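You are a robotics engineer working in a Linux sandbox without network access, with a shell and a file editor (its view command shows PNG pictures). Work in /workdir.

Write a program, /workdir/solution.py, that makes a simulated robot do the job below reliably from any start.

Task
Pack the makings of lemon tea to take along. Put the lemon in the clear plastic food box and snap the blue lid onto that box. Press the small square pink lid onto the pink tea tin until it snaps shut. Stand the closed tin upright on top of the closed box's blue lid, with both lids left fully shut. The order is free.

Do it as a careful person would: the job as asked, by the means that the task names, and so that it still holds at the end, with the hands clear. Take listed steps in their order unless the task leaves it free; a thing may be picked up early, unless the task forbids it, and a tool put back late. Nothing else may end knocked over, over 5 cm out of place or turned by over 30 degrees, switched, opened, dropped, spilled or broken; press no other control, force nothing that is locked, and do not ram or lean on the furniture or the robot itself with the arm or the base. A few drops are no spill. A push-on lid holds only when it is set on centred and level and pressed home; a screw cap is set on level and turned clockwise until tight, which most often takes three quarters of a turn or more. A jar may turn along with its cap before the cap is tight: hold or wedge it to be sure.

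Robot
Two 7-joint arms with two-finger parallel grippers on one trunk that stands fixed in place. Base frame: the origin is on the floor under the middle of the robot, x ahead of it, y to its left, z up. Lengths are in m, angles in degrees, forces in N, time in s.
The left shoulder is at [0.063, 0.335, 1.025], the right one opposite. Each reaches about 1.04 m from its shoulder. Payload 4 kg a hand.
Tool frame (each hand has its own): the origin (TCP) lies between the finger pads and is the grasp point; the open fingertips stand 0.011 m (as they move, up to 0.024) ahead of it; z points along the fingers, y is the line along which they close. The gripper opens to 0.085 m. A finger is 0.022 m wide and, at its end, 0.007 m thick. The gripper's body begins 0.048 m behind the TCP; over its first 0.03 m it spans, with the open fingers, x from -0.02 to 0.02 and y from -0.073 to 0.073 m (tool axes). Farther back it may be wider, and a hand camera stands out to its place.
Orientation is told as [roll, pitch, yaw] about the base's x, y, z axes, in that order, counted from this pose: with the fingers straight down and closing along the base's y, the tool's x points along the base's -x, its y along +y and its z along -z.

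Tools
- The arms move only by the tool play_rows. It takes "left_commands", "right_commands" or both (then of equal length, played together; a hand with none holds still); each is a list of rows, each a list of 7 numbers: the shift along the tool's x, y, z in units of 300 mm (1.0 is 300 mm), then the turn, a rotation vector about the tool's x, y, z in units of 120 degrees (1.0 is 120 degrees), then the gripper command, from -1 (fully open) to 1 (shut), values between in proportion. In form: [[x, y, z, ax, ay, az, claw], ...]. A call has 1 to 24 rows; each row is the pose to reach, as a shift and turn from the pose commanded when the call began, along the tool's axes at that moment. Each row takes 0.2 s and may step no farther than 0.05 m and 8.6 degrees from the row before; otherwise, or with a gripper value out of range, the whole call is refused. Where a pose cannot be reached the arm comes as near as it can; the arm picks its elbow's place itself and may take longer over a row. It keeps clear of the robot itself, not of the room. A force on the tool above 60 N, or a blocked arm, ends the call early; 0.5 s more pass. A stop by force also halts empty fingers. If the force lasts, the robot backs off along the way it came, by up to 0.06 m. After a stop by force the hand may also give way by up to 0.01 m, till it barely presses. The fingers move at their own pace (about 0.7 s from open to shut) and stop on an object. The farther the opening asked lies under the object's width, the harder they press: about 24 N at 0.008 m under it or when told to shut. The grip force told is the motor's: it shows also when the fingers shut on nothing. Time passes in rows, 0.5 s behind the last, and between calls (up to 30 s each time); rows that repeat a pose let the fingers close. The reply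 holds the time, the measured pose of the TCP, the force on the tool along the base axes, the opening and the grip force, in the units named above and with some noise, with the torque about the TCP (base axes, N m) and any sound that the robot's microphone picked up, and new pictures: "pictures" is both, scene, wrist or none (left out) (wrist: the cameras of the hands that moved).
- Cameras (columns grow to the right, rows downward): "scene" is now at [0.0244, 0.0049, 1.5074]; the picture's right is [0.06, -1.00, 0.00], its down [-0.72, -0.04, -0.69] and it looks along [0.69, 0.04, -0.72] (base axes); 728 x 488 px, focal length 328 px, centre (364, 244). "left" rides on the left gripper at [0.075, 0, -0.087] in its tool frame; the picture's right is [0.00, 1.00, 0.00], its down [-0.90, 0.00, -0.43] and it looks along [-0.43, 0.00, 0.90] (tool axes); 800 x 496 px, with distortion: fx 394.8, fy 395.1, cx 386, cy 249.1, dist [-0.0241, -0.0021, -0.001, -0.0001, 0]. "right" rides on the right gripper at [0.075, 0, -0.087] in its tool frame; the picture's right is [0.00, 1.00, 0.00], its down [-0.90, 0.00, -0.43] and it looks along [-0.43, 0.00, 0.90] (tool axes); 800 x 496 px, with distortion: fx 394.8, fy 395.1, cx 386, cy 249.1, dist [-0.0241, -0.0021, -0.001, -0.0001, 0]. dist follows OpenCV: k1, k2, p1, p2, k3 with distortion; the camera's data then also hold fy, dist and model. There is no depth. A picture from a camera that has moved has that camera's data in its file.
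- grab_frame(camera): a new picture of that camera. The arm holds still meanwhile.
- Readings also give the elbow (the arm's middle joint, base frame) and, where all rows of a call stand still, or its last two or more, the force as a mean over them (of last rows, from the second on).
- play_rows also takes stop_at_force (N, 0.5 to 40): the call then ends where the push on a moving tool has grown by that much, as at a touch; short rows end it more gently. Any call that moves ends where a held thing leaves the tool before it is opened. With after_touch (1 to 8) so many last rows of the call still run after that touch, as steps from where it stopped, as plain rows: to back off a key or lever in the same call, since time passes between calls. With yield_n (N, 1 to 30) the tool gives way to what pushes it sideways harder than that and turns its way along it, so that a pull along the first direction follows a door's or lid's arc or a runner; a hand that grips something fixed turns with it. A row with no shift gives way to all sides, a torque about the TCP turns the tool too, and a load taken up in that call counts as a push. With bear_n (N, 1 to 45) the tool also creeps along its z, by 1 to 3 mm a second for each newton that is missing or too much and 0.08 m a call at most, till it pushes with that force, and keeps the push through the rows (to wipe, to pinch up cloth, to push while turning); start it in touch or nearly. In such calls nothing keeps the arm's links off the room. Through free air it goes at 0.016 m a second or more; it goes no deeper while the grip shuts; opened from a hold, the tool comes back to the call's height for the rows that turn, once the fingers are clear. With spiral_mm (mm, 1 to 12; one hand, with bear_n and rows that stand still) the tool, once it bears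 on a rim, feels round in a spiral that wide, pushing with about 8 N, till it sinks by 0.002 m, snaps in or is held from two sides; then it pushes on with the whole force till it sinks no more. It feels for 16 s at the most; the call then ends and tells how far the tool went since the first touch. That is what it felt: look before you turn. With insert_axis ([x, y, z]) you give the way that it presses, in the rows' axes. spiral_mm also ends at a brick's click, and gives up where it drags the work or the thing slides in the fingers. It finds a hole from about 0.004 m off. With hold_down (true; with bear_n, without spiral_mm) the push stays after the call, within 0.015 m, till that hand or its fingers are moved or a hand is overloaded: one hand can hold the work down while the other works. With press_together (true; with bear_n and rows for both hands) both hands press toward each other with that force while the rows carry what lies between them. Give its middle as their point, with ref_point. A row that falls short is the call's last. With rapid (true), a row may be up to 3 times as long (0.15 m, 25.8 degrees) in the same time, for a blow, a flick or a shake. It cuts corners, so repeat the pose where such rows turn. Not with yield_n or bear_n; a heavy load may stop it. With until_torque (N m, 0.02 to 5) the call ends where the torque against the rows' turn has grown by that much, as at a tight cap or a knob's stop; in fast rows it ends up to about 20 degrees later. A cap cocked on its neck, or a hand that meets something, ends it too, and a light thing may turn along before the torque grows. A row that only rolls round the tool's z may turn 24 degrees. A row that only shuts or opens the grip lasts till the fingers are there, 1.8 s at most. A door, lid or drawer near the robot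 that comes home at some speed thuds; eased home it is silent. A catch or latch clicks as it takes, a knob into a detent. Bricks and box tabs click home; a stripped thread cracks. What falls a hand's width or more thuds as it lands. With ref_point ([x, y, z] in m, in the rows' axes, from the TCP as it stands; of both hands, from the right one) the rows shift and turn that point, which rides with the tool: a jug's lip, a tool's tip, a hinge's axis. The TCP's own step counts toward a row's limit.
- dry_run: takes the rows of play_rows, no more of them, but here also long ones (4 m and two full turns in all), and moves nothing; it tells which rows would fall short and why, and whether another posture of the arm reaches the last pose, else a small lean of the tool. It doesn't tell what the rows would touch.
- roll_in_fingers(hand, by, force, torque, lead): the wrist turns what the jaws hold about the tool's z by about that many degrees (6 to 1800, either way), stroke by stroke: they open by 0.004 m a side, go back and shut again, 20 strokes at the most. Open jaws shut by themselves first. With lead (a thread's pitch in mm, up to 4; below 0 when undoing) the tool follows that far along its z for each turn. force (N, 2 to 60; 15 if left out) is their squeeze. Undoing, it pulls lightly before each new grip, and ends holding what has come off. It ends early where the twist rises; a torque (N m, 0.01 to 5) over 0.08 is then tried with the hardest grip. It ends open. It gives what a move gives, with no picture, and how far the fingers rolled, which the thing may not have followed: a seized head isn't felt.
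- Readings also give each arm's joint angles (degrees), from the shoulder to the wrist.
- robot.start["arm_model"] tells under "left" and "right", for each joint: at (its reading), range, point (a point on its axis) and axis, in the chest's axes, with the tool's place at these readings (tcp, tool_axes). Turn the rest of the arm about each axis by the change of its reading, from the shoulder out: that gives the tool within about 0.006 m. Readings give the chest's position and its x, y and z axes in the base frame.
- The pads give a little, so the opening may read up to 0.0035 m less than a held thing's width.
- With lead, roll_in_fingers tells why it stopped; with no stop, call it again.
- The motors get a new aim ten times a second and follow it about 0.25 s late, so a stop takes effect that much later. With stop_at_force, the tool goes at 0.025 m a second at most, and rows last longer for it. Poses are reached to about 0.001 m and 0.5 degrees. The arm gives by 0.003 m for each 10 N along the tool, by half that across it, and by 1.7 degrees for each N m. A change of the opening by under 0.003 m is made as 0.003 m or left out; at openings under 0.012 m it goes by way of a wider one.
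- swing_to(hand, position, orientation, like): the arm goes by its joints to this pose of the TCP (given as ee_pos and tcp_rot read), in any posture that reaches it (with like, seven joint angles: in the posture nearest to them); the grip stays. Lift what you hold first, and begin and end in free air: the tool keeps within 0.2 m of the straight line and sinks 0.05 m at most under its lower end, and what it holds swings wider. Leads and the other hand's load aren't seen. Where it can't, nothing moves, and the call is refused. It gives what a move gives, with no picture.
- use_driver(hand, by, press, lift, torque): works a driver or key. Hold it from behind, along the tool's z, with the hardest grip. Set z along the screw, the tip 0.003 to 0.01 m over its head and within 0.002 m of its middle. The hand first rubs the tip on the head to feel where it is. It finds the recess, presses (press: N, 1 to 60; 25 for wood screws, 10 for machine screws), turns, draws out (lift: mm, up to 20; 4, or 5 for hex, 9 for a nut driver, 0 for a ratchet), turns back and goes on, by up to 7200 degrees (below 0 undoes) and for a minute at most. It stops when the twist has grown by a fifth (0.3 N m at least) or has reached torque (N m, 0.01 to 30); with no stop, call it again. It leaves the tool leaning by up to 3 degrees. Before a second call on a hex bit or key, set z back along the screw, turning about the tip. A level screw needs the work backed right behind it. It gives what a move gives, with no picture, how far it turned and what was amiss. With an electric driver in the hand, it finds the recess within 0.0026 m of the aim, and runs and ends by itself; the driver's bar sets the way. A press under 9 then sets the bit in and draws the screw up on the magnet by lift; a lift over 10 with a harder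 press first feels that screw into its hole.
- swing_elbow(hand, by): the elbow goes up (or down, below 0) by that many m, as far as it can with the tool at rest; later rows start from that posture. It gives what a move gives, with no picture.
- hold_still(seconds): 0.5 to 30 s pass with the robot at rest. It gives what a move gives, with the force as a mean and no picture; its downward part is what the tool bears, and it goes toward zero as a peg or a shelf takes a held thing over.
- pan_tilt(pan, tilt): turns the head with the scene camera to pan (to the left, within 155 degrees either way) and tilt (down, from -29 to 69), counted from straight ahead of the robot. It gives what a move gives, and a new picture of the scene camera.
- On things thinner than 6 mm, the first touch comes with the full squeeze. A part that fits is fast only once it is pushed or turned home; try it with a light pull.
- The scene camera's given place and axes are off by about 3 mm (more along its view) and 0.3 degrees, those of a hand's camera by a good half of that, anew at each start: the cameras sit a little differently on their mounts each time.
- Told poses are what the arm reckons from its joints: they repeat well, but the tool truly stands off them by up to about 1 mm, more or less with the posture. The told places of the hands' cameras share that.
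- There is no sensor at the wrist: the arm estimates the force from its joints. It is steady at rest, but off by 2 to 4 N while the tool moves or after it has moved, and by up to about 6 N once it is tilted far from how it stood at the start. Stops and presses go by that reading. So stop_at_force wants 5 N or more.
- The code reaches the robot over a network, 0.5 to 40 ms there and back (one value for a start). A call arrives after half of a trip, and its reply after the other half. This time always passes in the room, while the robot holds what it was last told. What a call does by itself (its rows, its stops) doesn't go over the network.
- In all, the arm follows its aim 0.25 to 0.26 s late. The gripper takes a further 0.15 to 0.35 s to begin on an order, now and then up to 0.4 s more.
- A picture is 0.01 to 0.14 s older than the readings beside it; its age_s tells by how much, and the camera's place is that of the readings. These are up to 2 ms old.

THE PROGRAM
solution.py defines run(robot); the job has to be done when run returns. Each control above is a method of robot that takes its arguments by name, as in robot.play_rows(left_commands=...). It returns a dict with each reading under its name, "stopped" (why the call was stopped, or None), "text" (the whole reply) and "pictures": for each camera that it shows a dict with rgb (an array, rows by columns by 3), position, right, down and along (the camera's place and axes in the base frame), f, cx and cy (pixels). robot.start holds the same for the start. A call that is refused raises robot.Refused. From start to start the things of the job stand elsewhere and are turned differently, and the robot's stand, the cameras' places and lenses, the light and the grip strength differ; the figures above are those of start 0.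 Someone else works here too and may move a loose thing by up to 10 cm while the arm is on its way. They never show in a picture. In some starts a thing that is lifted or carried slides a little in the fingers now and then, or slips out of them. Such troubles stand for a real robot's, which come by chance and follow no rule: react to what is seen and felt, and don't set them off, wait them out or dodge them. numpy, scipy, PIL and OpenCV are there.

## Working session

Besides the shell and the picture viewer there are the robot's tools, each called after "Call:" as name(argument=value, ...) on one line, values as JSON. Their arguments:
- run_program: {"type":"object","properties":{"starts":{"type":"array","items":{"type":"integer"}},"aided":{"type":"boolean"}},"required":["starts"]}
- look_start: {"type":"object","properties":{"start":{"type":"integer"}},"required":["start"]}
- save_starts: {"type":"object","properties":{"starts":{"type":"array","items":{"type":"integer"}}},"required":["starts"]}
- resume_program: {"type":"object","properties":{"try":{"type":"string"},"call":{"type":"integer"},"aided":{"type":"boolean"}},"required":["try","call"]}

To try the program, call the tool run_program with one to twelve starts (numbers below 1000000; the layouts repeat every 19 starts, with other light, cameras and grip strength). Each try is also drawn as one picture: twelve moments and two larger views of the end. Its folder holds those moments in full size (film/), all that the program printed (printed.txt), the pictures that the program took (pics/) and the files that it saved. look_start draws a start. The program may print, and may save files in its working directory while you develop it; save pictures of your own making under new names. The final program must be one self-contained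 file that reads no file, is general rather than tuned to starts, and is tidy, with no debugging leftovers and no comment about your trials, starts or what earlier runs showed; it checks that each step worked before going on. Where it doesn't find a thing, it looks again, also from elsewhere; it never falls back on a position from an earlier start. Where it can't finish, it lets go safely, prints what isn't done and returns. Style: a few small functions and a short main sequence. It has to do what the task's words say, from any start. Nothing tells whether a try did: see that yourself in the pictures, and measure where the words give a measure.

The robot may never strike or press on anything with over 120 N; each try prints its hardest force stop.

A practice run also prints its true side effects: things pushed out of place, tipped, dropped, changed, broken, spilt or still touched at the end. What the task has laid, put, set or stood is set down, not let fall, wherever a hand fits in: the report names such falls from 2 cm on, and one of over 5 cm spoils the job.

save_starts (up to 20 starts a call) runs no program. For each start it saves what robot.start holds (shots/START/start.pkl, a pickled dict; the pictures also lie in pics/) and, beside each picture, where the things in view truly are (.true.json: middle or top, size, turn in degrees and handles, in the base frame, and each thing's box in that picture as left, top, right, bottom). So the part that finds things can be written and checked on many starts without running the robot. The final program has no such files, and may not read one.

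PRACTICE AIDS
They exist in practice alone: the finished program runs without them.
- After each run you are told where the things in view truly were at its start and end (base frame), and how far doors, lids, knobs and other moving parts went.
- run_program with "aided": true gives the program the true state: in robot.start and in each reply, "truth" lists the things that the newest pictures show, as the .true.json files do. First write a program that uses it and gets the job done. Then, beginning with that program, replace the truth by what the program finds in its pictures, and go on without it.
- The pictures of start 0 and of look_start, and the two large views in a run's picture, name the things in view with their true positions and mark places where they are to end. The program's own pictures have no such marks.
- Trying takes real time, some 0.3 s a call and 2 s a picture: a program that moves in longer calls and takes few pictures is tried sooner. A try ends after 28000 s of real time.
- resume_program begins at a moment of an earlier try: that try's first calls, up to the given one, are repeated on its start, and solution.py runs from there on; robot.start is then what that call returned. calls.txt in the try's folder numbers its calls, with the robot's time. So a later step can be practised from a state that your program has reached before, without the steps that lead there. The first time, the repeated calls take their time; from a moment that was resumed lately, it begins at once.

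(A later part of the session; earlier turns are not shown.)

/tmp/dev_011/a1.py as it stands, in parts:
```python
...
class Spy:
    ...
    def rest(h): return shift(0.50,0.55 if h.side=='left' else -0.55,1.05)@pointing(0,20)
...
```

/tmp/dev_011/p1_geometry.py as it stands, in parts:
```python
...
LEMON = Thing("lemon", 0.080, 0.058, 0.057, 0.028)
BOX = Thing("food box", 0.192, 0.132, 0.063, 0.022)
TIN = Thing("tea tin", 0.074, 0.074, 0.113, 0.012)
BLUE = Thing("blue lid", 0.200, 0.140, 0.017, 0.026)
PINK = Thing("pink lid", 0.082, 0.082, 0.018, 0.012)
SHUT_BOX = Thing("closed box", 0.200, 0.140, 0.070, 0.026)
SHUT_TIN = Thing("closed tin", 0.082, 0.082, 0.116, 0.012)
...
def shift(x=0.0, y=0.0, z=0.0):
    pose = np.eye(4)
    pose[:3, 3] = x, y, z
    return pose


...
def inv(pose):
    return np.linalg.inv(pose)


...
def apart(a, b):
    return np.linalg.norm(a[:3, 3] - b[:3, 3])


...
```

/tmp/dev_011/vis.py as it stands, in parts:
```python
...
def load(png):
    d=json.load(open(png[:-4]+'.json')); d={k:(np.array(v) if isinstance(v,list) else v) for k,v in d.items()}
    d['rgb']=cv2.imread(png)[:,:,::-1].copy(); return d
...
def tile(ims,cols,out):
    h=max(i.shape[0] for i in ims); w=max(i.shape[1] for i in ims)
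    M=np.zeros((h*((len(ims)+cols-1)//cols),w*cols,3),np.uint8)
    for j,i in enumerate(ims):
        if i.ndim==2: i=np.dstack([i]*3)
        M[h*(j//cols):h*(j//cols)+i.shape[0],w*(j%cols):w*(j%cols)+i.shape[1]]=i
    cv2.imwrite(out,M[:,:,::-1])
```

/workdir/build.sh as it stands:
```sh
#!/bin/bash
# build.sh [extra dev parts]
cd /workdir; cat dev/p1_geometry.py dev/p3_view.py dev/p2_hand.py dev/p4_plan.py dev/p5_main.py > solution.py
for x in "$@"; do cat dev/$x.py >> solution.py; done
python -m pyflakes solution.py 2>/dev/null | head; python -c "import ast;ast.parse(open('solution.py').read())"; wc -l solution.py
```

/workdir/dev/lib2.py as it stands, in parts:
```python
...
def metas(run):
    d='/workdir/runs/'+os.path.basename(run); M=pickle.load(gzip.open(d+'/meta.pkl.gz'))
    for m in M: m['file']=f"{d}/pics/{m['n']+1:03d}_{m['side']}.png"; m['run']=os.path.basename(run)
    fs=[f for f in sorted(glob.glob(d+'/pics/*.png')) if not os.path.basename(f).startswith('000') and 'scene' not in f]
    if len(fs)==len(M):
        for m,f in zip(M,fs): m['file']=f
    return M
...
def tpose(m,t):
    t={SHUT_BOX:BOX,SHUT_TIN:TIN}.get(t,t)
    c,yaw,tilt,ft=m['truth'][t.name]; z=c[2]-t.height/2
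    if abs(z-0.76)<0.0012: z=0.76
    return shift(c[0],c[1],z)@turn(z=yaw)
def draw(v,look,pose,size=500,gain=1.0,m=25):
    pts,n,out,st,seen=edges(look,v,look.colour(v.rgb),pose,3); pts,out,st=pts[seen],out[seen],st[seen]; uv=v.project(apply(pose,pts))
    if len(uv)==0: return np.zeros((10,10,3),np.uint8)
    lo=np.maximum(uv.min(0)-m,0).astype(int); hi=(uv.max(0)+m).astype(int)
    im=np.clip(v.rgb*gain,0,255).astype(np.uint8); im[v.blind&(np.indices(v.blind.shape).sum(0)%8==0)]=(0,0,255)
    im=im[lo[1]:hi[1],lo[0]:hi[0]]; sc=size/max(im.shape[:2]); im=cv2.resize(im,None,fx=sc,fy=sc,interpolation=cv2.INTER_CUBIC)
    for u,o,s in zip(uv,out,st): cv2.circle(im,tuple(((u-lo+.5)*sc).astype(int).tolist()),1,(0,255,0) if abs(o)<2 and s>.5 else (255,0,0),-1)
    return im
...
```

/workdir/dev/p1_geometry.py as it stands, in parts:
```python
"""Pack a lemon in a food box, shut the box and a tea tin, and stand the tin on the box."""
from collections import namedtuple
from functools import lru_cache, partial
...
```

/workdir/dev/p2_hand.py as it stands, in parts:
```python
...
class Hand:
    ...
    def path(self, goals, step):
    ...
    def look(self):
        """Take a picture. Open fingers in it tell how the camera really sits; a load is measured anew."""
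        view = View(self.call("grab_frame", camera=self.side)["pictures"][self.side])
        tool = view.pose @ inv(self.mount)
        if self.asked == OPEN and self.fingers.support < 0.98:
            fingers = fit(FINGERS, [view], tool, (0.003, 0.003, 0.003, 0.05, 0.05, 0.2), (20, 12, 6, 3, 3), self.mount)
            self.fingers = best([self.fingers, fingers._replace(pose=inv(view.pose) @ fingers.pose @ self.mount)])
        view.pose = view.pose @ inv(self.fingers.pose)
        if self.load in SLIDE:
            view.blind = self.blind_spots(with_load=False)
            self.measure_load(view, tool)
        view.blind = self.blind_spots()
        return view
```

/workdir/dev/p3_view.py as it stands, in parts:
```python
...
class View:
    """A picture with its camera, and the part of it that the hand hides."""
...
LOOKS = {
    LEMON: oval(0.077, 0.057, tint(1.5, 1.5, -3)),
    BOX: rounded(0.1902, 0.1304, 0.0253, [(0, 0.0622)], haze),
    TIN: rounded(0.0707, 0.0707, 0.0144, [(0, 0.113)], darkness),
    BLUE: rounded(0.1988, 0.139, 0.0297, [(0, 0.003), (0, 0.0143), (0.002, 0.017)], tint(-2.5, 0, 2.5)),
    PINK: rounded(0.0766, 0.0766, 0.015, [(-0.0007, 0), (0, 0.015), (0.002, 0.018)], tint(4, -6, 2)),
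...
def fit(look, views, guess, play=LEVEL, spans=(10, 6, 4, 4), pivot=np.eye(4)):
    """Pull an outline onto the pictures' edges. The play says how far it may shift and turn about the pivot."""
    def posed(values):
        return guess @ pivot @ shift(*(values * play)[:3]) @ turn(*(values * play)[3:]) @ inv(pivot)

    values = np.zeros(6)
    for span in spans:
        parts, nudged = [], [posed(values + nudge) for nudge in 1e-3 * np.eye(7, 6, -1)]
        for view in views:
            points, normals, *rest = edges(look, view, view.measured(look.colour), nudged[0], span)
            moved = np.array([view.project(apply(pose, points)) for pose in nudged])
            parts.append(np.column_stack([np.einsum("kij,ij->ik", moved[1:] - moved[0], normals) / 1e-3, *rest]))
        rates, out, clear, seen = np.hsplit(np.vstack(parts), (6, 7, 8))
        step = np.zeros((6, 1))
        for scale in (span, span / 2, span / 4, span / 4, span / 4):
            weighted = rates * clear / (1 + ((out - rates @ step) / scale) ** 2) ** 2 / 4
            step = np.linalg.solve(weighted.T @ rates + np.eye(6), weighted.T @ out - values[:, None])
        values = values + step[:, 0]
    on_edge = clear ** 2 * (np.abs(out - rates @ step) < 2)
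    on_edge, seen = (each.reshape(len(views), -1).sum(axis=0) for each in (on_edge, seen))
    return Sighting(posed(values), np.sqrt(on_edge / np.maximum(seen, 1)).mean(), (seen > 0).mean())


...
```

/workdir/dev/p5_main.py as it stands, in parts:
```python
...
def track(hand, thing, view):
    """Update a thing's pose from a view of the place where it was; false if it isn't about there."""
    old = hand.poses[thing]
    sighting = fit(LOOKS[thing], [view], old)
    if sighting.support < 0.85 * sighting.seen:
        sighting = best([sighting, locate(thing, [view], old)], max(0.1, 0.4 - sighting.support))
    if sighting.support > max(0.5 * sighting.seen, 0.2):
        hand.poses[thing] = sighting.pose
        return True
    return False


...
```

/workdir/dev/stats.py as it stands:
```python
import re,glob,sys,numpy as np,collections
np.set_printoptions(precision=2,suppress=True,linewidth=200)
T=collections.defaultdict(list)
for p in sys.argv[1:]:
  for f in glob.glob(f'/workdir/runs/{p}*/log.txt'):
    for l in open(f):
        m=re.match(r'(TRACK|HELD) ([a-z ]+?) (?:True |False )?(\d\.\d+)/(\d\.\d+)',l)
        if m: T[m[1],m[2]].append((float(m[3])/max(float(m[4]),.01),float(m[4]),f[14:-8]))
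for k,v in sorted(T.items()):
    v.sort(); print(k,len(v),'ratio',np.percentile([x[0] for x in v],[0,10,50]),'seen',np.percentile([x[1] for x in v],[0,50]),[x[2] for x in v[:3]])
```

View /workdir/pics/a.png

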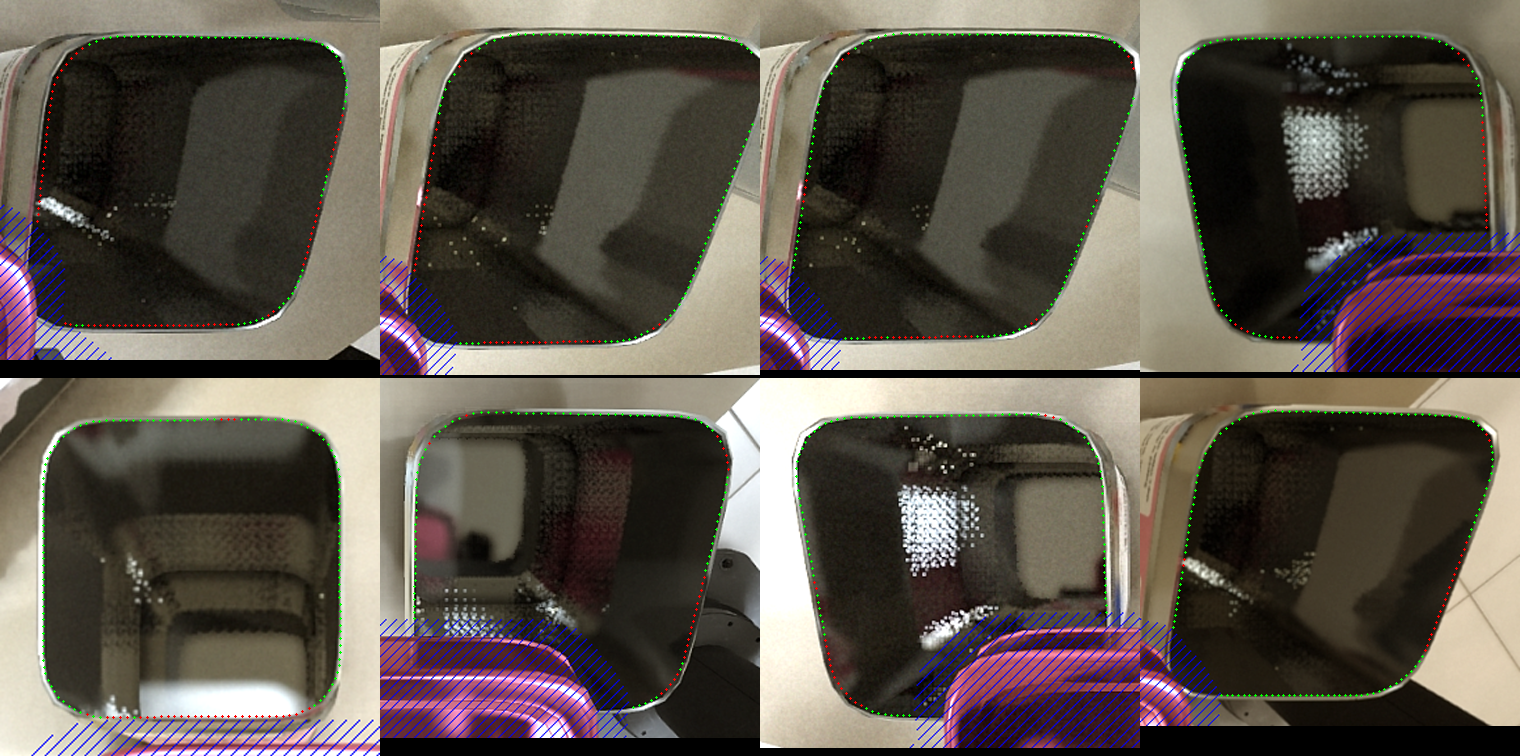

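```bash
cd /workdir && python - <<'E'
from dev.ed import *
sub(Vw,"(np.abs(out - rates @ step) < 2)","(np.abs(out - rates @ step) < max(2, span / 2))")
sub(M,"    sighting = fit(LOOKS[thing], [view], old)\n","    sighting = fit(LOOKS[thing], [view], old, spans=(16, 10, 7, 7))\n")
E
cat > /tmp/b.py <<'E'
import sys; sys.path.insert(0,'/workdir')
from dev.lib2 import *
import collections
R=collections.defaultdict(list)
for d in sorted(glob.glob('runs/01[123]*')):
    M=metas(d)
    for a,b in zip(M,M[1:]):
        if a['load'] or not b['load']: continue
        L=BYNAME[b['load']]
        for m,t in ((a,L),(b,{PINK:TIN,LEMON:BOX,BLUE:BOX,SHUT_TIN:SHUT_BOX}[L])):
            if m['truth'][{SHUT_BOX:BOX,SHUT_TIN:TIN}.get(t,t).name][2]>2: continue
            v=V(m); p=tpose(m,t); s0=fit(LOOKS[t],[v],p); s=fit(LOOKS[t],[v],p,spans=(16,10,7,7))
            if s.seen<0.3: continue
            f=max(x.support/max(x.seen,0.4) for x in [fit(LOOKS[t],[v],shift(*dd)@p,spans=(16,10,7,7)) for dd in ((.03,0),(0,.03),(-.03,0),(0,-.03),(.06,0),(0,.06),(-.06,0),(0,-.06))] if apart(x.pose,p)>0.008)
            R[t.name].append((s.support/s.seen,d,draw(v,LOOKS[t],s.pose,380,1.3),err(t,s.pose,p),err(t,s0.pose,p),f))
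ims=[]
for k,r in R.items():
    r.sort(key=lambda r:r[0]); print(k,np.percentile([x[0] for x in r],[0,10,50]),'rms',np.sqrt(np.mean([x[3]**2 for x in r],0))[[0,1,3]],np.sqrt(np.mean([x[4]**2 for x in r],0))[[0,1,3]],'false',np.percentile([x[5] for x in r],[50,90,100]),r[0][1])
    if k in('pink lid','closed tin'): ims+=[x[2] for x in r[:2]]
tile(ims,4,'/workdir/pics/a.png')
E
python /tmp/b.py
```

```text
pink lid [0.51 0.97 0.99] rms [0.64 0.81 0.15] [0.63 0.8  0.15] false [0.37 0.39 0.39] runs/012_start36
tea tin [0.81 0.9  0.99] rms [0.65 0.8  0.4 ] [0.63 0.81 0.41] false [0.33 0.43 0.48] runs/013_start43
lemon [0.7  0.78 0.87] rms [2.91 3.42 2.73] [2.88 3.23 2.61] false [0.09 0.3  0.33] runs/011_start17
food box [0.62 0.8  0.96] rms [0.87 1.05 0.35] [0.88 1.05 0.34] false [0.43 0.62 0.72] runs/012_start32
blue lid [0.97 0.98 1.  ] rms [0.98 1.17 0.19] [0.99 1.17 0.17] false [0.56 0.71 0.78] runs/011_start12
closed tin [0.78 0.93 1.  ] rms [1.16 0.8  0.41] [1.15 0.75 0.43] false [0.29 0.41 0.42] runs/013_start44
closed box [0.98 0.99 1.  ] rms [1.1  0.64 0.31] [1.1  0.64 0.31] false [0.37 0.5  0.57] runs/011_start8
```

View /workdir/pics/a.png

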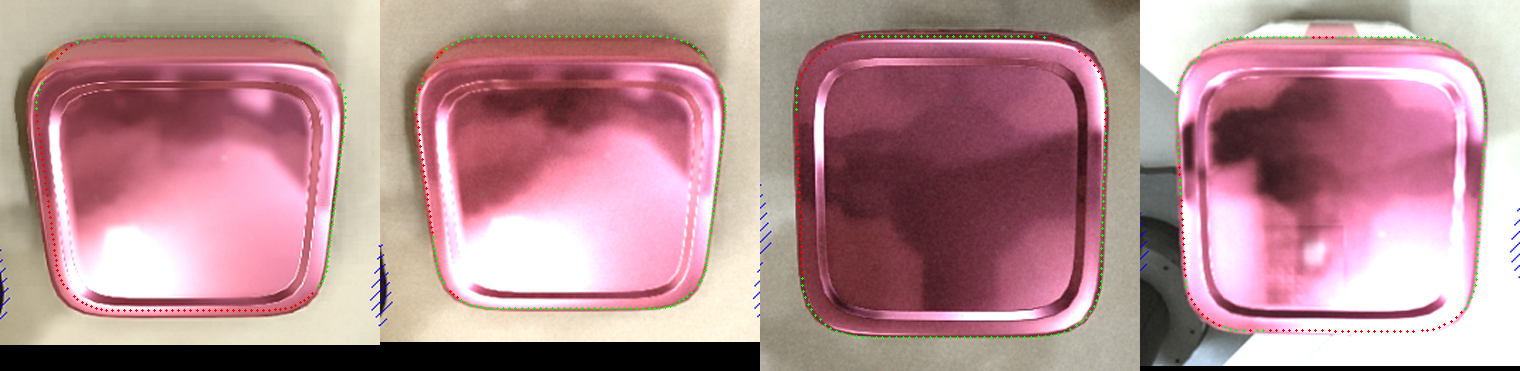

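```bash
cd /workdir && grep -h FINGERS runs/012_start36/log.txt | head; grep -E "pink" runs/012_start36/log.txt | head -12 | cut -c1-140;  grep -B3 "TRACK pink" runs/012_start36/log.txt | cut -c1-140; grep -h FINGERS runs/013_start44/log.txt | head -3; for d in runs/01[123]*; do grep -c FINGERS $d/log.txt; done | tr '\n' ' '
cat > /tmp/b.py <<'E'
import sys; sys.path.insert(0,'/workdir')
from dev.lib2 import *
for d in sorted(glob.glob('runs/01[23]*')):
    M=metas(d); o=[]
    for a,b in zip(M,M[1:]):
        if a['load'] or b['load'] not in ('pink lid','closed tin'): continue
        t=BYNAME[b['load']]; v=V(a); p=tpose(a,t); raw=load(a['file'])
        s=fit(LOOKS[t],[v],p,(0.03,0.03,0.02,0,0,20),spans=(16,10,7,4)); o.append(f"{a['side'][0]} {err(t,s.pose,p)[:3]} {s.support:.2f} cal {(inv(View(raw).pose)@v.pose)[2,3]*1000:.1f} age {raw.get('age_s')}")
    print(d[5:],*o[:1],o[-1],sep=' | ')
E
python /tmp/b.py
```

```text
FINGERS right 1.0 [-0.7  0.2 -0. ]
FINGERS left 0.98 [-0.4 -1.8  1.5]
      TRUE pink lid [0.7, 0.3, 0.769] -90.0 0 [0.76, 0.778]
LOCATE pink lid [0.699, 0.3002, 0.76] yaw 0.1 tilt 0.0 0.92/1.00 (0.42s)
CHOOSE_GRIP pink lid left [0.699, 0.3002, 0.7737] yaw 0.1 tilt 0.0 (0.02s)
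LOCATE pink lid [0.6999, 0.2993, 0.76] yaw 0.0 tilt 0.0 0.85/1.00 (0.16s)
IS_SEATED pink lid False [0.1915, -0.0332, -0.099] yaw -85.7 tilt 0.0 (0.00s)
CHOOSE_GRIP pink lid left [0.6999, 0.2993, 0.7737] yaw 0.0 tilt 0.0 (0.02s)
LOCATE pink lid [0.701, 0.3007, 0.7648] yaw 0.2 tilt 1.1 1.00/1.00 (0.34s)
TRACK pink lid True 0.50/1.00 [0.701, 0.3007, 0.7648] yaw 0.2 tilt 1.1 d [1.1 1.4 4.8]
      TRUE pink lid [0.652, 0.231, 0.932] -94.0 1 [0.923, 0.942]
HELD pink lid 0.68/0.79 [-0.7  0.1 -3.6] [0.  0.1 0. ] [0.6515, 0.2314, 0.9245] yaw -4.2 tilt 0.1
      TRUE pink lid [0.652, 0.111, 0.899] -94.0 1 [0.89, 0.909]
      TRUE pink lid [0.648, 0.115, 0.895] -95.0 9 [0.877, 0.913]
  14 t31.5 l n6 [0.7004, 0.2994, 0.8145] [0.0, 0.1, 179.8] F [0.2, -0.5, -0.3] op 0.0853
  15 grab_frame {'camera': 'left'}
LOCATE pink lid [0.701, 0.3007, 0.7648] yaw 0.2 tilt 1.1 1.00/1.00 (0.34s)
TRACK pink lid True 0.50/1.00 [0.701, 0.3007, 0.7648] yaw 0.2 tilt 1.1 d [1.1 1.4 4.8]
FINGERS left 1.0 [-1.6 -0.2 -2.7]
FINGERS right 1.0 [-0.7 -0.7 -2.9]
2 6 2 2 5 2 2 5 2 2 3 2 2 6 2 5 3 2 2 5 2 5 2 2 5 2 2 2 2 2 5 2 2 2 6 2 012_start22 | l [-0.25 -2.19  1.58] 1.00 cal 5.8 age 0.047 | l [-1.91 -1.99  1.31] 1.00 cal 5.8 age 0.025
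012_start31 | l [ 0.08 -0.02  0.19] 1.00 cal 0.9 age 0.04 | r [1.81 0.54 1.95] 0.92 cal -1.0 age 0.02
012_start32 | l [-0.56 -0.91  1.75] 0.99 cal 3.6 age 0.05 | r [-3.15  0.25 -0.25] 1.00 cal 0.4 age 0.025
012_start33 | l [-0.09  0.11  0.33] 0.99 cal -1.0 age 0.014 | l [ 0.44 -0.48  0.63] 0.99 cal -1.0 age 0.021
012_start34 | l [ 0.36 -0.9   0.66] 1.00 cal 0.8 age 0.021 | l [ 1.08 -0.29  0.76] 1.00 cal 0.8 age 0.023
012_start35 | l [-0.79  1.16 -0.23] 0.97 cal 0.6 age 0.027 | r [-1.61  1.04  0.4 ] 1.00 cal 0.8 age 0.038
012_start36 | l [0.81 0.68 4.4 ] 1.00 cal -1.5 age 0.137 | l [-1.05  0.17  2.36] 1.00 cal -1.5 age 0.128
012_start37 | l [-1.22  0.28 -0.62] 1.00 cal 3.0 age 0.117 | l [-1.4   0.54 -0.74] 1.00 cal 3.0 age 0.1
012_start38 | l [0.03 0.55 0.33] 1.00 cal 0.6 age 0.039 | l [-0.23  0.72  0.39] 1.00 cal 0.6 age 0.015
012_start39 | l [-0.82 -0.54  0.21] 0.99 cal 0.1 age 0.014 | l [-0.82 -0.54  0.21] 0.99 cal 0.1 age 0.014
012_start40 | l [-0.72  0.71 -0.06] 1.00 cal -2.6 age 0.043 | l [0.43 0.6  0.8 ] 1.00 cal -2.6 age 0.024
012_start8 | l [-0.05 -0.14  0.92] 0.98 cal 1.7 age 0.027 | l [0.31 0.33 0.38] 1.00 cal 1.7 age 0.038
013_start39 | l [-0.65 -0.44  0.15] 1.00 cal 0.0 age 0.041 | l [-0.56 -0.55 -0.08] 0.99 cal 0.0 age 0.024
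013_start41 | l [ 0.17  0.84 -1.16] 0.99 cal 2.0 age 0.04 | l [ 0.43  0.16 -0.53] 0.98 cal 2.0 age 0.027
013_start42 | l [-1.47 -0.03 -0.35] 0.99 cal 1.2 age 0.123 | l [-1.03 -1.03  2.3 ] 1.00 cal 1.2 age 0.12
013_start43 | l [-0.72 -0.65  0.17] 1.00 cal -3.1 age 0.035 | l [-0.71  0.45  0.04] 1.00 cal -3.1 age 0.029
013_start44 | l [-0.32  0.07  1.8 ] 1.00 cal 2.7 age 0.094 | l [-0.13  1.79  2.64] 0.96 cal 2.7 age 0.099
013_start45 | l [-0.85  0.38  0.4 ] 1.00 cal -1.5 age 0.061 | l [-1.74  0.6  -0.09] 1.00 cal -1.5 age 0.073
013_start46 | l [ 0.25 -0.41  1.06] 0.99 cal -1.0 age 0.025 | l [-0.26 -0.86  1.11] 1.00 cal -1.0 age 0.036
013_start47 | l [-0.42  0.41 -0.07] 0.99 cal 0.3 age 0.035 | l [-0.59  0.63  0.22] 0.97 cal 0.3 age 0.038
013_start48 | l [0.1  0.03 0.44] 0.96 cal 1.8 age 0.037 | l [ 0.73 -0.29  0.46] 1.00 cal 1.8 age 0.023
013_start49 | l [-0.42  0.13  0.55] 0.99 cal -2.3 age 0.043 | l [-0.74 -0.56 -0.03] 1.00 cal -2.3 age 0.032
013_start50 | l [-0.19 -0.16 -0.14] 0.99 cal 0.5 age 0.043 | r [-0.71  1.23  1.76] 1.00 cal 1.8 age 0.032
013_start51 | l [-0.94  0.33  0.8 ] 0.99 cal 3.4 age 0.029 | r [-0.77  0.92  0.4 ] 0.99 cal -2.7 age 0.051
```

```bash
cd /workdir && python - <<'E'
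from dev.ed import *
sub(G,"from collections import namedtuple","import time\nfrom collections import namedtuple")
sub(H,'''        """Take a picture. Open fingers in it tell how the camera really sits; a load is measured anew."""
''','''        """Take a picture at rest. Open fingers in it tell how the camera really sits; a load is measured anew."""
        time.sleep(0.5)
''')
E
./build.sh spy
```

```text
963 solution.py
```

Call:
run_program(starts=[36,52,53,54,55,56,57,58,59,60,61,62], aided=true)

```text
start 36: the program ran to its end; ended at 213 s after 110 calls; force stops 0; side effects: none; picture: runs/014_start36/film.png
truly, at the start (base frame, m): lemon middle [0.791, 0.45, 0.788], turned 134.0 degrees; food box top [0.657, -0.023, 0.764], turned -178.0 degrees; food box middle [0.657, -0.023, 0.791], turned -178.0 degrees; tea tin middle [0.653, 0.111, 0.816], turned 85.0 degrees; lid middle [0.72, -0.3, 0.768], turned -90.0 degrees
truly, at the end (base frame, m): food box middle [0.657, -0.021, 0.791], turned -178.0 degrees; tea tin middle [0.656, -0.022, 0.882], turned 62.0 degrees; lid middle [0.657, -0.021, 0.821], turned 2.0 degrees
Done: the tin is shut
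Done: the lemon is in the box
Done: the box is shut
Done: the tin stands on the box

start 52: the program ran to its end; ended at 261 s after 128 calls; force stops 0; side effects: none; picture: runs/014_start52/film.png
truly, at the start (base frame, m): lemon middle [0.786, 0.355, 0.788], turned -82.0 degrees; food box top [0.686, -0.02, 0.764], turned 39.0 degrees; food box middle [0.686, -0.02, 0.791], turned 39.0 degrees; tea tin middle [0.649, 0.194, 0.816], turned -101.0 degrees; lid middle [0.67, -0.3, 0.768], turned -90.0 degrees; tongs middle [0.853, -0.326, 0.775], turned -88.0 degrees
truly, at the end (base frame, m): food box middle [0.689, -0.02, 0.791], turned 39.0 degrees; tea tin middle [0.69, -0.02, 0.882], turned -125.0 degrees; lid middle [0.689, -0.02, 0.821], turned -141.0 degrees
Setback: the pink lid slipped out of the fingers
Done: the tin is shut
Done: the lemon is in the box
Done: the box is shut
Done: the tin stands on the box

start 53: the program ran to its end; ended at 213 s after 111 calls; force stops 0; side effects: none; picture: runs/014_start53/film.png
truly, at the start (base frame, m): lemon middle [0.793, 0.36, 0.788], turned -178.0 degrees; food box top [0.718, -0.074, 0.764], turned 98.0 degrees; food box middle [0.718, -0.074, 0.791], turned 98.0 degrees; tea tin middle [0.818, 0.176, 0.816], turned -88.0 degrees; lid middle [0.72, -0.35, 0.768], turned -90.0 degrees
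truly, at the end (base frame, m): food box middle [0.721, -0.071, 0.791], turned 98.0 degrees; tea tin middle [0.722, -0.071, 0.882], turned -127.0 degrees; lid middle [0.721, -0.071, 0.821], turned -82.0 degrees
Done: the tin is shut
Done: the lemon is in the box
Done: the box is shut
Done: the tin stands on the box

start 54: the program ran to its end; ended at 218 s after 111 calls; force stops 0; side effects: none; picture: runs/014_start54/film.png
truly, at the start (base frame, m): lemon middle [0.85, 0.239, 0.788], turned -59.0 degrees; food box top [0.787, -0.112, 0.764], turned -141.0 degrees; food box middle [0.787, -0.112, 0.791], turned -141.0 degrees; tea tin middle [0.704, 0.069, 0.816], turned 116.0 degrees; lid middle [0.77, -0.35, 0.768], turned -90.0 degrees
truly, at the end (base frame, m): food box middle [0.79, -0.111, 0.791], turned -141.0 degrees; tea tin middle [0.791, -0.111, 0.882], turned 114.0 degrees; lid middle [0.79, -0.111, 0.821], turned -141.0 degrees
Done: the tin is shut
Done: the lemon is in the box
Done: the box is shut
Done: the tin stands on the box

start 55: the program ran to its end; ended at 218 s after 110 calls; force stops 0; side effects: none; picture: runs/014_start55/film.png
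truly, at the start (base frame, m): lemon middle [0.791, 0.45, 0.788], turned 134.0 degrees; food box top [0.657, -0.023, 0.764], turned -178.0 degrees; food box middle [0.657, -0.023, 0.791], turned -178.0 degrees; tea tin middle [0.653, 0.111, 0.816], turned 85.0 degrees; lid middle [0.72, -0.3, 0.768], turned -90.0 degrees
truly, at the end (base frame, m): food box middle [0.659, -0.02, 0.791], turned -178.0 degrees; tea tin middle [0.659, -0.02, 0.882], turned 62.0 degrees; lid middle [0.659, -0.02, 0.821], turned 2.0 degrees
Done: the tin is shut
Done: the lemon is in the box
Done: the box is shut
Done: the tin stands on the box

start 56: the program ran to its end; ended at 217 s after 111 calls; force stops 0; side effects: none; picture: runs/014_start56/film.png
truly, at the start (base frame, m): lemon middle [0.66, 0.448, 0.788], turned -97.0 degrees; food box top [0.658, 0.021, 0.764], turned 4.0 degrees; food box middle [0.658, 0.021, 0.791], turned 4.0 degrees; tea tin middle [0.774, 0.194, 0.816], turned -136.0 degrees; lid middle [0.72, -0.3, 0.768], turned -90.0 degrees
truly, at the end (base frame, m): food box middle [0.658, 0.023, 0.791], turned 5.0 degrees; tea tin middle [0.659, 0.022, 0.882], turned -116.0 degrees; lid middle [0.658, 0.023, 0.821], turned 5.0 degrees
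Done: the tin is shut
Done: the lemon is in the box
Done: the box is shut
Done: the tin stands on the box

start 57: the program ran to its end; ended at 397 s after 197 calls; force stops 0; side effects: none; picture: runs/014_start57/film.png
truly, at the start (base frame, m): lemon middle [0.775, 0.527, 0.788], turned 41.0 degrees; food box top [0.739, 0.035, 0.764], turned 136.0 degrees; food box middle [0.739, 0.035, 0.791], turned 136.0 degrees; tea tin middle [0.665, 0.242, 0.816], turned 57.0 degrees; lid middle [0.77, -0.25, 0.768], turned -90.0 degrees
truly, at the end (base frame, m): food box middle [0.742, 0.034, 0.791], turned 136.0 degrees; tea tin middle [0.742, 0.033, 0.882], turned 61.0 degrees; lid middle [0.742, 0.034, 0.821], turned -44.0 degrees
Setback: the pink lid is not home
Setback: the pink lid has moved
Setback: the blue lid is not home
Setback: the blue lid slipped out of the fingers
Done: the tin is shut
Done: the lemon is in the box
Done: the box is shut
Done: the tin stands on the box

start 58: the program ran to its end; ended at 216 s after 109 calls; force stops 0; side effects: none; picture: runs/014_start58/film.png
truly, at the start (base frame, m): lemon middle [0.825, 0.49, 0.788], turned -120.0 degrees; food box top [0.659, 0.016, 0.764], turned 30.0 degrees; food box middle [0.659, 0.016, 0.791], turned 30.0 degrees; tea tin middle [0.731, 0.216, 0.816], turned 148.0 degrees; lid middle [0.72, -0.25, 0.768], turned -90.0 degrees
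truly, at the end (base frame, m): food box middle [0.661, 0.017, 0.791], turned 30.0 degrees; tea tin middle [0.664, 0.018, 0.882], turned 150.0 degrees; lid middle [0.661, 0.017, 0.821], turned -150.0 degrees
Done: the tin is shut
Done: the lemon is in the box
Done: the box is shut
Done: the tin stands on the box

start 59: the program ran to its end; ended at 223 s after 115 calls; force stops 0; side effects: none; picture: runs/014_start59/film.png
truly, at the start (base frame, m): lemon middle [0.838, 0.41, 0.788], turned -2.0 degrees; food box top [0.707, -0.117, 0.764], turned 143.0 degrees; food box middle [0.707, -0.117, 0.791], turned 143.0 degrees; tea tin middle [0.86, 0.114, 0.816], turned 53.0 degrees; lid middle [0.77, -0.35, 0.768], turned -90.0 degrees
truly, at the end (base frame, m): food box middle [0.706, -0.114, 0.791], turned 143.0 degrees; tea tin middle [0.706, -0.112, 0.882], turned 52.0 degrees; lid middle [0.706, -0.114, 0.821], turned -37.0 degrees
Done: the tin is shut
Done: the lemon is in the box
Done: the box is shut
Done: the tin stands on the box

start 60: the program ran to its end; ended at 229 s after 113 calls; force stops 0; side effects: none; picture: runs/014_start60/film.png
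truly, at the start (base frame, m): lemon middle [0.828, 0.506, 0.788], turned 97.0 degrees; food box top [0.703, -0.026, 0.764], turned -118.0 degrees; food box middle [0.703, -0.026, 0.791], turned -118.0 degrees; tea tin middle [0.72, 0.189, 0.816], turned -100.0 degrees; lid middle [0.72, -0.3, 0.768], turned -90.0 degrees
truly, at the end (base frame, m): food box middle [0.705, -0.026, 0.791], turned -118.0 degrees; tea tin middle [0.708, -0.027, 0.882], turned -118.0 degrees; lid middle [0.705, -0.026, 0.821], turned -118.0 degrees
Done: the tin is shut
Done: the lemon is in the box
Done: the box is shut
Done: the tin stands on the box

start 61: the program ran to its end; ended at 213 s after 111 calls; force stops 0; side effects: none; picture: runs/014_start61/film.png
truly, at the start (base frame, m): lemon middle [0.86, 0.276, 0.788], turned -147.0 degrees; food box top [0.729, -0.084, 0.764], turned 17.0 degrees; food box middle [0.729, -0.084, 0.791], turned 17.0 degrees; tea tin middle [0.677, 0.104, 0.816], turned -100.0 degrees; lid middle [0.77, -0.3, 0.768], turned -90.0 degrees
truly, at the end (base frame, m): food box middle [0.731, -0.085, 0.791], turned 17.0 degrees; tea tin middle [0.73, -0.085, 0.882], turned -117.0 degrees; lid middle [0.731, -0.085, 0.821], turned -163.0 degrees
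Done: the tin is shut
Done: the lemon is in the box
Done: the box is shut
Done: the tin stands on the box

start 62: the program ran to its end; ended at 212 s after 111 calls; force stops 0; side effects: none; picture: runs/014_start62/film.png
truly, at the start (base frame, m): lemon middle [0.835, 0.46, 0.788], turned 133.0 degrees; food box top [0.658, -0.077, 0.764], turned -90.0 degrees; food box middle [0.658, -0.077, 0.791], turned -90.0 degrees; tea tin middle [0.806, 0.146, 0.816], turned -147.0 degrees; lid middle [0.72, -0.3, 0.768], turned -90.0 degrees
truly, at the end (base frame, m): food box middle [0.661, -0.076, 0.791], turned -90.0 degrees; tea tin middle [0.662, -0.077, 0.882], turned -120.0 degrees; lid middle [0.661, -0.076, 0.821], turned -90.0 degrees
Done: the tin is shut
Done: the lemon is in the box
Done: the box is shut
Done: the tin stands on the box
```

```bash
cd /workdir && python dev/stats.py 014; f=runs/014_start57/log.txt; grep FINGERS $f | head -8;  grep -vE "grab_frame|^   e" $f | sed -n '12,75p' | cut -c1-140
```

```text
('HELD', 'blue lid') 39 ratio [0.89 0.92 0.97] seen [0.29 0.37] ['014_start53', '014_start55', '014_start62']
('HELD', 'closed tin') 12 ratio [0.81 0.81 0.94] seen [0.47 0.49] ['014_start52', '014_start60', '014_start61']
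('HELD', 'pink lid') 40 ratio [0.4  0.8  0.94] seen [0.74 0.79] ['014_start57', '014_start61', '014_start60']
('TRACK', 'blue lid') 14 ratio [0.97 0.97 1.  ] seen [0.53 0.59] ['014_start52', '014_start57', '014_start55']
('TRACK', 'closed box') 12 ratio [0.97 1.   1.  ] seen [0.19 0.36] ['014_start61', '014_start62', '014_start59']
('TRACK', 'closed tin') 12 ratio [0.84 0.93 0.98] seen [1. 1.] ['014_start36', '014_start52', '014_start57']
('TRACK', 'food box') 25 ratio [0.77 0.83 0.94] seen [0.21 0.64] ['014_start56', '014_start36', '014_start55']
('TRACK', 'lemon') 12 ratio [0.72 0.76 0.89] seen [1. 1.] ['014_start60', '014_start52', '014_start55']
('TRACK', 'pink lid') 15 ratio [0.56 0.88 0.99] seen [1. 1.] ['014_start57', '014_start57', '014_start36']
('TRACK', 'tea tin') 14 ratio [0.8  0.88 0.98] seen [0.64 0.79] ['014_start62', '014_start57', '014_start53']
FINGERS right 1.0 [-0.2 -1.1  1.9]
FINGERS left 1.0 [ 2.5 -0.4  1.9]
LOCATE tea tin [0.6647, 0.2403, 0.76] yaw 58.1 tilt 0.0 0.90/1.00 (0.65s)
LOCATE pink lid [0.7516, 0.348, 0.76] yaw 0.4 tilt 0.0 0.83/1.00 (0.85s)
LOCATE food box [0.7378, 0.0332, 0.76] yaw 135.8 tilt 0.0 0.92/1.00 (1.82s)
LOCATE blue lid [0.7692, -0.2521, 0.76] yaw 90.0 tilt 0.0 1.00/1.00 (1.05s)
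LOCATE lemon [0.7772, 0.5251, 0.764] yaw 39.9 tilt 0.0 0.90/1.00 (0.99s)
CHOOSE_GRIP pink lid left [0.7528, 0.348, 0.7751] yaw 0.4 tilt 8.0 (0.01s)
  7 t24.0 r n17 [0.4993, -0.5501, 1.05] [0.1, 20.1, -179.8] F [-0.1, 1.1, 0.9] op 0.0853
  8 t26.3 l n9 [0.6104, 0.2488, 0.9627] [0.0, 11.9, 171.1] F [-1.3, -0.5, 1.1] op 0.0853
LOCATE tea tin [0.6652, 0.2406, 0.76] yaw 57.0 tilt 0.0 1.00/1.00 (0.06s)
  10 t28.8 l n6 [0.6963, 0.3474, 0.9299] [0.1, 11.9, -178.9] F [-0.9, -0.3, 0.9] op 0.0853
LOCATE pink lid [0.7503, 0.3485, 0.76] yaw 0.1 tilt 0.0 0.99/1.00 (0.05s)
IS_SEATED pink lid False [0.1369, -0.0125, -0.099] yaw -56.9 tilt 0.0 (0.00s)
CHOOSE_GRIP pink lid left [0.7515, 0.3485, 0.7751] yaw 0.1 tilt 8.0 (0.01s)
  12 t31.1 l n6 [0.7518, 0.3486, 0.816] [-0.1, 8.0, -179.8] F [-0.4, 0.0, 1.1] op 0.0853
TRACK pink lid True 1.00/1.00 [0.7498, 0.3488, 0.76] yaw 0.1 tilt 0.0 d [-0.5  0.3  0. ]
  14 t34.1 l n10 [0.751, 0.3499, 0.7752] [-0.1, 8.0, -179.9] F [-1.2, -1.0, 0.3] op 0.0853
  15 t35.7 l n1 [0.751, 0.35, 0.7756] [-0.1, 8.0, -179.9] F [-1.3, -0.9, 0.3] op 0.0816
      TRUE pink lid [0.75, 0.351, 0.769] -90.0 0 [0.76, 0.778]
LOOKOUT [0.   0.09 0.  ] [0.83333333] (0.11s)
  16 t38.3 l n10 [0.6658, 0.3307, 0.9135] [-0.1, 8.2, 147.0] F [-0.2, 0.0, 1.1] op 0.0816
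      TRUE pink lid [0.665, 0.332, 0.907] -123.0 0 [0.898, 0.916]
HELD pink lid 0.75/0.78 [ 0.1 -0.2  0.7] [-0.  -0.3 -0.1] [0.6649, 0.3312, 0.8986] yaw -33.0 tilt 0.5
TRACK tea tin True 0.74/0.86 [0.6649, 0.2397, 0.76] yaw 57.1 tilt 0.0 d [-0.4 -0.8  0. ]
  18 t40.5 l n5 [0.6658, 0.2398, 0.9128] [-0.1, 8.0, 147.1] F [-2.0, 0.2, 0.2] op 0.0816
      TRUE pink lid [0.665, 0.241, 0.9] -123.0 1 [0.89, 0.91]
  19 t41.6 l n3 [0.6578, 0.2385, 0.9097] [-7.2, 14.6, 145.7] F [-1.3, 0.3, 0.4] op 0.0816
      TRUE pink lid [0.659, 0.24, 0.897] -122.0 11 [0.878, 0.917]
      TRUE pink lid [0.658, 0.24, 0.896] -122.0 11 [0.877, 0.916]
HELD pink lid 0.68/0.81 [ 1.6 -0.1 -5.9] [-0.  -0.4  0. ] [0.6609, 0.2395, 0.8889] yaw -33.4 tilt 10.1
  21 t47.1 l n22 [0.6691, 0.24, 0.8944] [-1.0, 7.6, 146.8] F [-0.2, -1.5, 7.3] op 0.0816
      TRUE tea tin [0.67, 0.244, 0.817] 54.0 1 [0.76, 0.874]
      TRUE pink lid [0.669, 0.242, 0.88] -123.0 4 [0.868, 0.892]
  22 t49.6 l n11 [0.6668, 0.2397, 0.8801] [1.0, 7.5, 147.1] F [-0.3, -0.6, 4.3] op 0.0828 stopped in row 10 (left hand): FORCE's line, as fa
      TRUE tea tin [0.668, 0.243, 0.816] 55.0 0 [0.76, 0.873]
      TRUE pink lid [0.666, 0.24, 0.875] -123.0 12 [0.857, 0.892]
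HELD pink lid 0.32/0.81 [0. 0. 0.] [ 0.  0. -0.] [0.6662, 0.2397, 0.8591] yaw -33.1 tilt 1.0
IS_SEATED pink lid True [0.0002, -0.0012, 0.0001] yaw -90.1 tilt 1.0 (0.00s)
  24 t51.3 l n1 [0.6658, 0.2402, 0.8794] [0.9, 7.1, 147.4] F [-1.9, -0.9, 1.4] op 0.0853
      TRUE tea tin [0.667, 0.244, 0.816] 56.0 0 [0.76, 0.873]
      TRUE pink lid [0.665, 0.241, 0.874] -123.0 13 [0.857, 0.892]
  25 t52.4 l n3 [0.6658, 0.2407, 0.9093] [0.9, 7.1, 147.3] F [-1.3, 0.0, 0.3] op 0.0853
  26 t54.4 l n7 [0.6111, 0.2497, 0.9659] [0.5, 11.2, 171.3] F [-1.4, 0.0, 0.5] op 0.0853
LOCATE pink lid [0.6658, 0.241, 0.8656] yaw -32.8 tilt 10.8 0.97/1.00 (0.21s)
  28 t56.4 l n4 [0.6198, 0.3058, 0.9669] [0.5, 17.4, 171.5] F [-0.7, -0.7, 0.0] op 0.0853
LOCATE pink lid [0.6653, 0.2393, 0.859] yaw 57.7 tilt 0.0 0.74/1.00 (0.32s)
IS_SEATED pink lid True [-0.0006, -0.0007, 0.0] yaw 0.6 tilt 0.0 (0.00s)
  30 t59.0 l n1 [0.6199, 0.3055, 0.9667] [0.4, 17.4, 171.5] F [-0.7, -0.7, -0.1] op 0.0
  31 t60.7 l n6 [0.6649, 0.2395, 0.9166] [0.4, -0.3, 171.0] F [-0.7, 1.0, 1.3] op 0.0
  32 t62.7 l n12 [0.6648, 0.2399, 0.9094] [0.5, -0.3, 171.0] F [-1.0, -0.7, 3.5] op 0.0 stopped in row 7 (left hand): FORCE's line, as far a
  33 t64.0 l n4 [0.6645, 0.2397, 0.9309] [0.5, -0.3, 171.0] F [-0.5, 0.3, 0.4] op 0.0
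SETBACK the pink lid is not home
  34 t66.9 l n11 [0.6007, 0.3202, 1.1496] [0.2, 29.8, -179.8] F [-1.0, 0.1, 0.2] op 0.0848
  36 t71.5 r n17 [0.5982, -0.0791, 1.1491] [-0.1, 30.0, 179.9] F [-1.8, 0.9, -0.5] op 0.0853
LOCATE tea tin [0.6703, 0.2365, 0.76] yaw 58.7 tilt 0.0 0.50/1.00 (0.70s)
LOCATE pink lid [0.6668, 0.2388, 0.859] yaw 56.5 tilt 0.0 0.75/1.00 (0.94s)
LOCATE food box [0.7377, 0.0334, 0.76] yaw 136.0 tilt 0.0 0.96/1.00 (1.97s)
LOCATE blue lid [0.7691, -0.2519, 0.76] yaw 90.0 tilt 0.0 1.00/1.00 (1.22s)
LOCATE lemon [0.7767, 0.5247, 0.764] yaw 40.4 tilt 0.0 0.91/1.00 (1.16s)
CHOOSE_GRIP pink lid left [0.6678, 0.2381, 0.8752] yaw -33.5 tilt 15.0 (0.02s)
  38 t82.0 r n17 [0.4997, -0.5499, 1.0499] [0.0, 20.1, 179.9] F [-2.2, 0.3, 0.6] op 0.0853
  39 t84.3 l n9 [0.6119, 0.2472, 0.9656] [0.2, 12.0, 171.0] F [0.2, -1.5, 1.8] op 0.0848
LOCATE pink lid [0.6648, 0.2439, 0.8526] yaw 57.4 tilt 5.8 0.84/1.00 (0.26s)
  41 t86.4 l n4 [0.6087, 0.3119, 0.9988] [0.2, 11.8, 171.4] F [-0.6, -0.6, 0.8] op 0.0848
LOCATE pink lid [0.665, 0.2393, 0.859] yaw 57.6 tilt 0.0 0.73/1.00 (0.32s)
```

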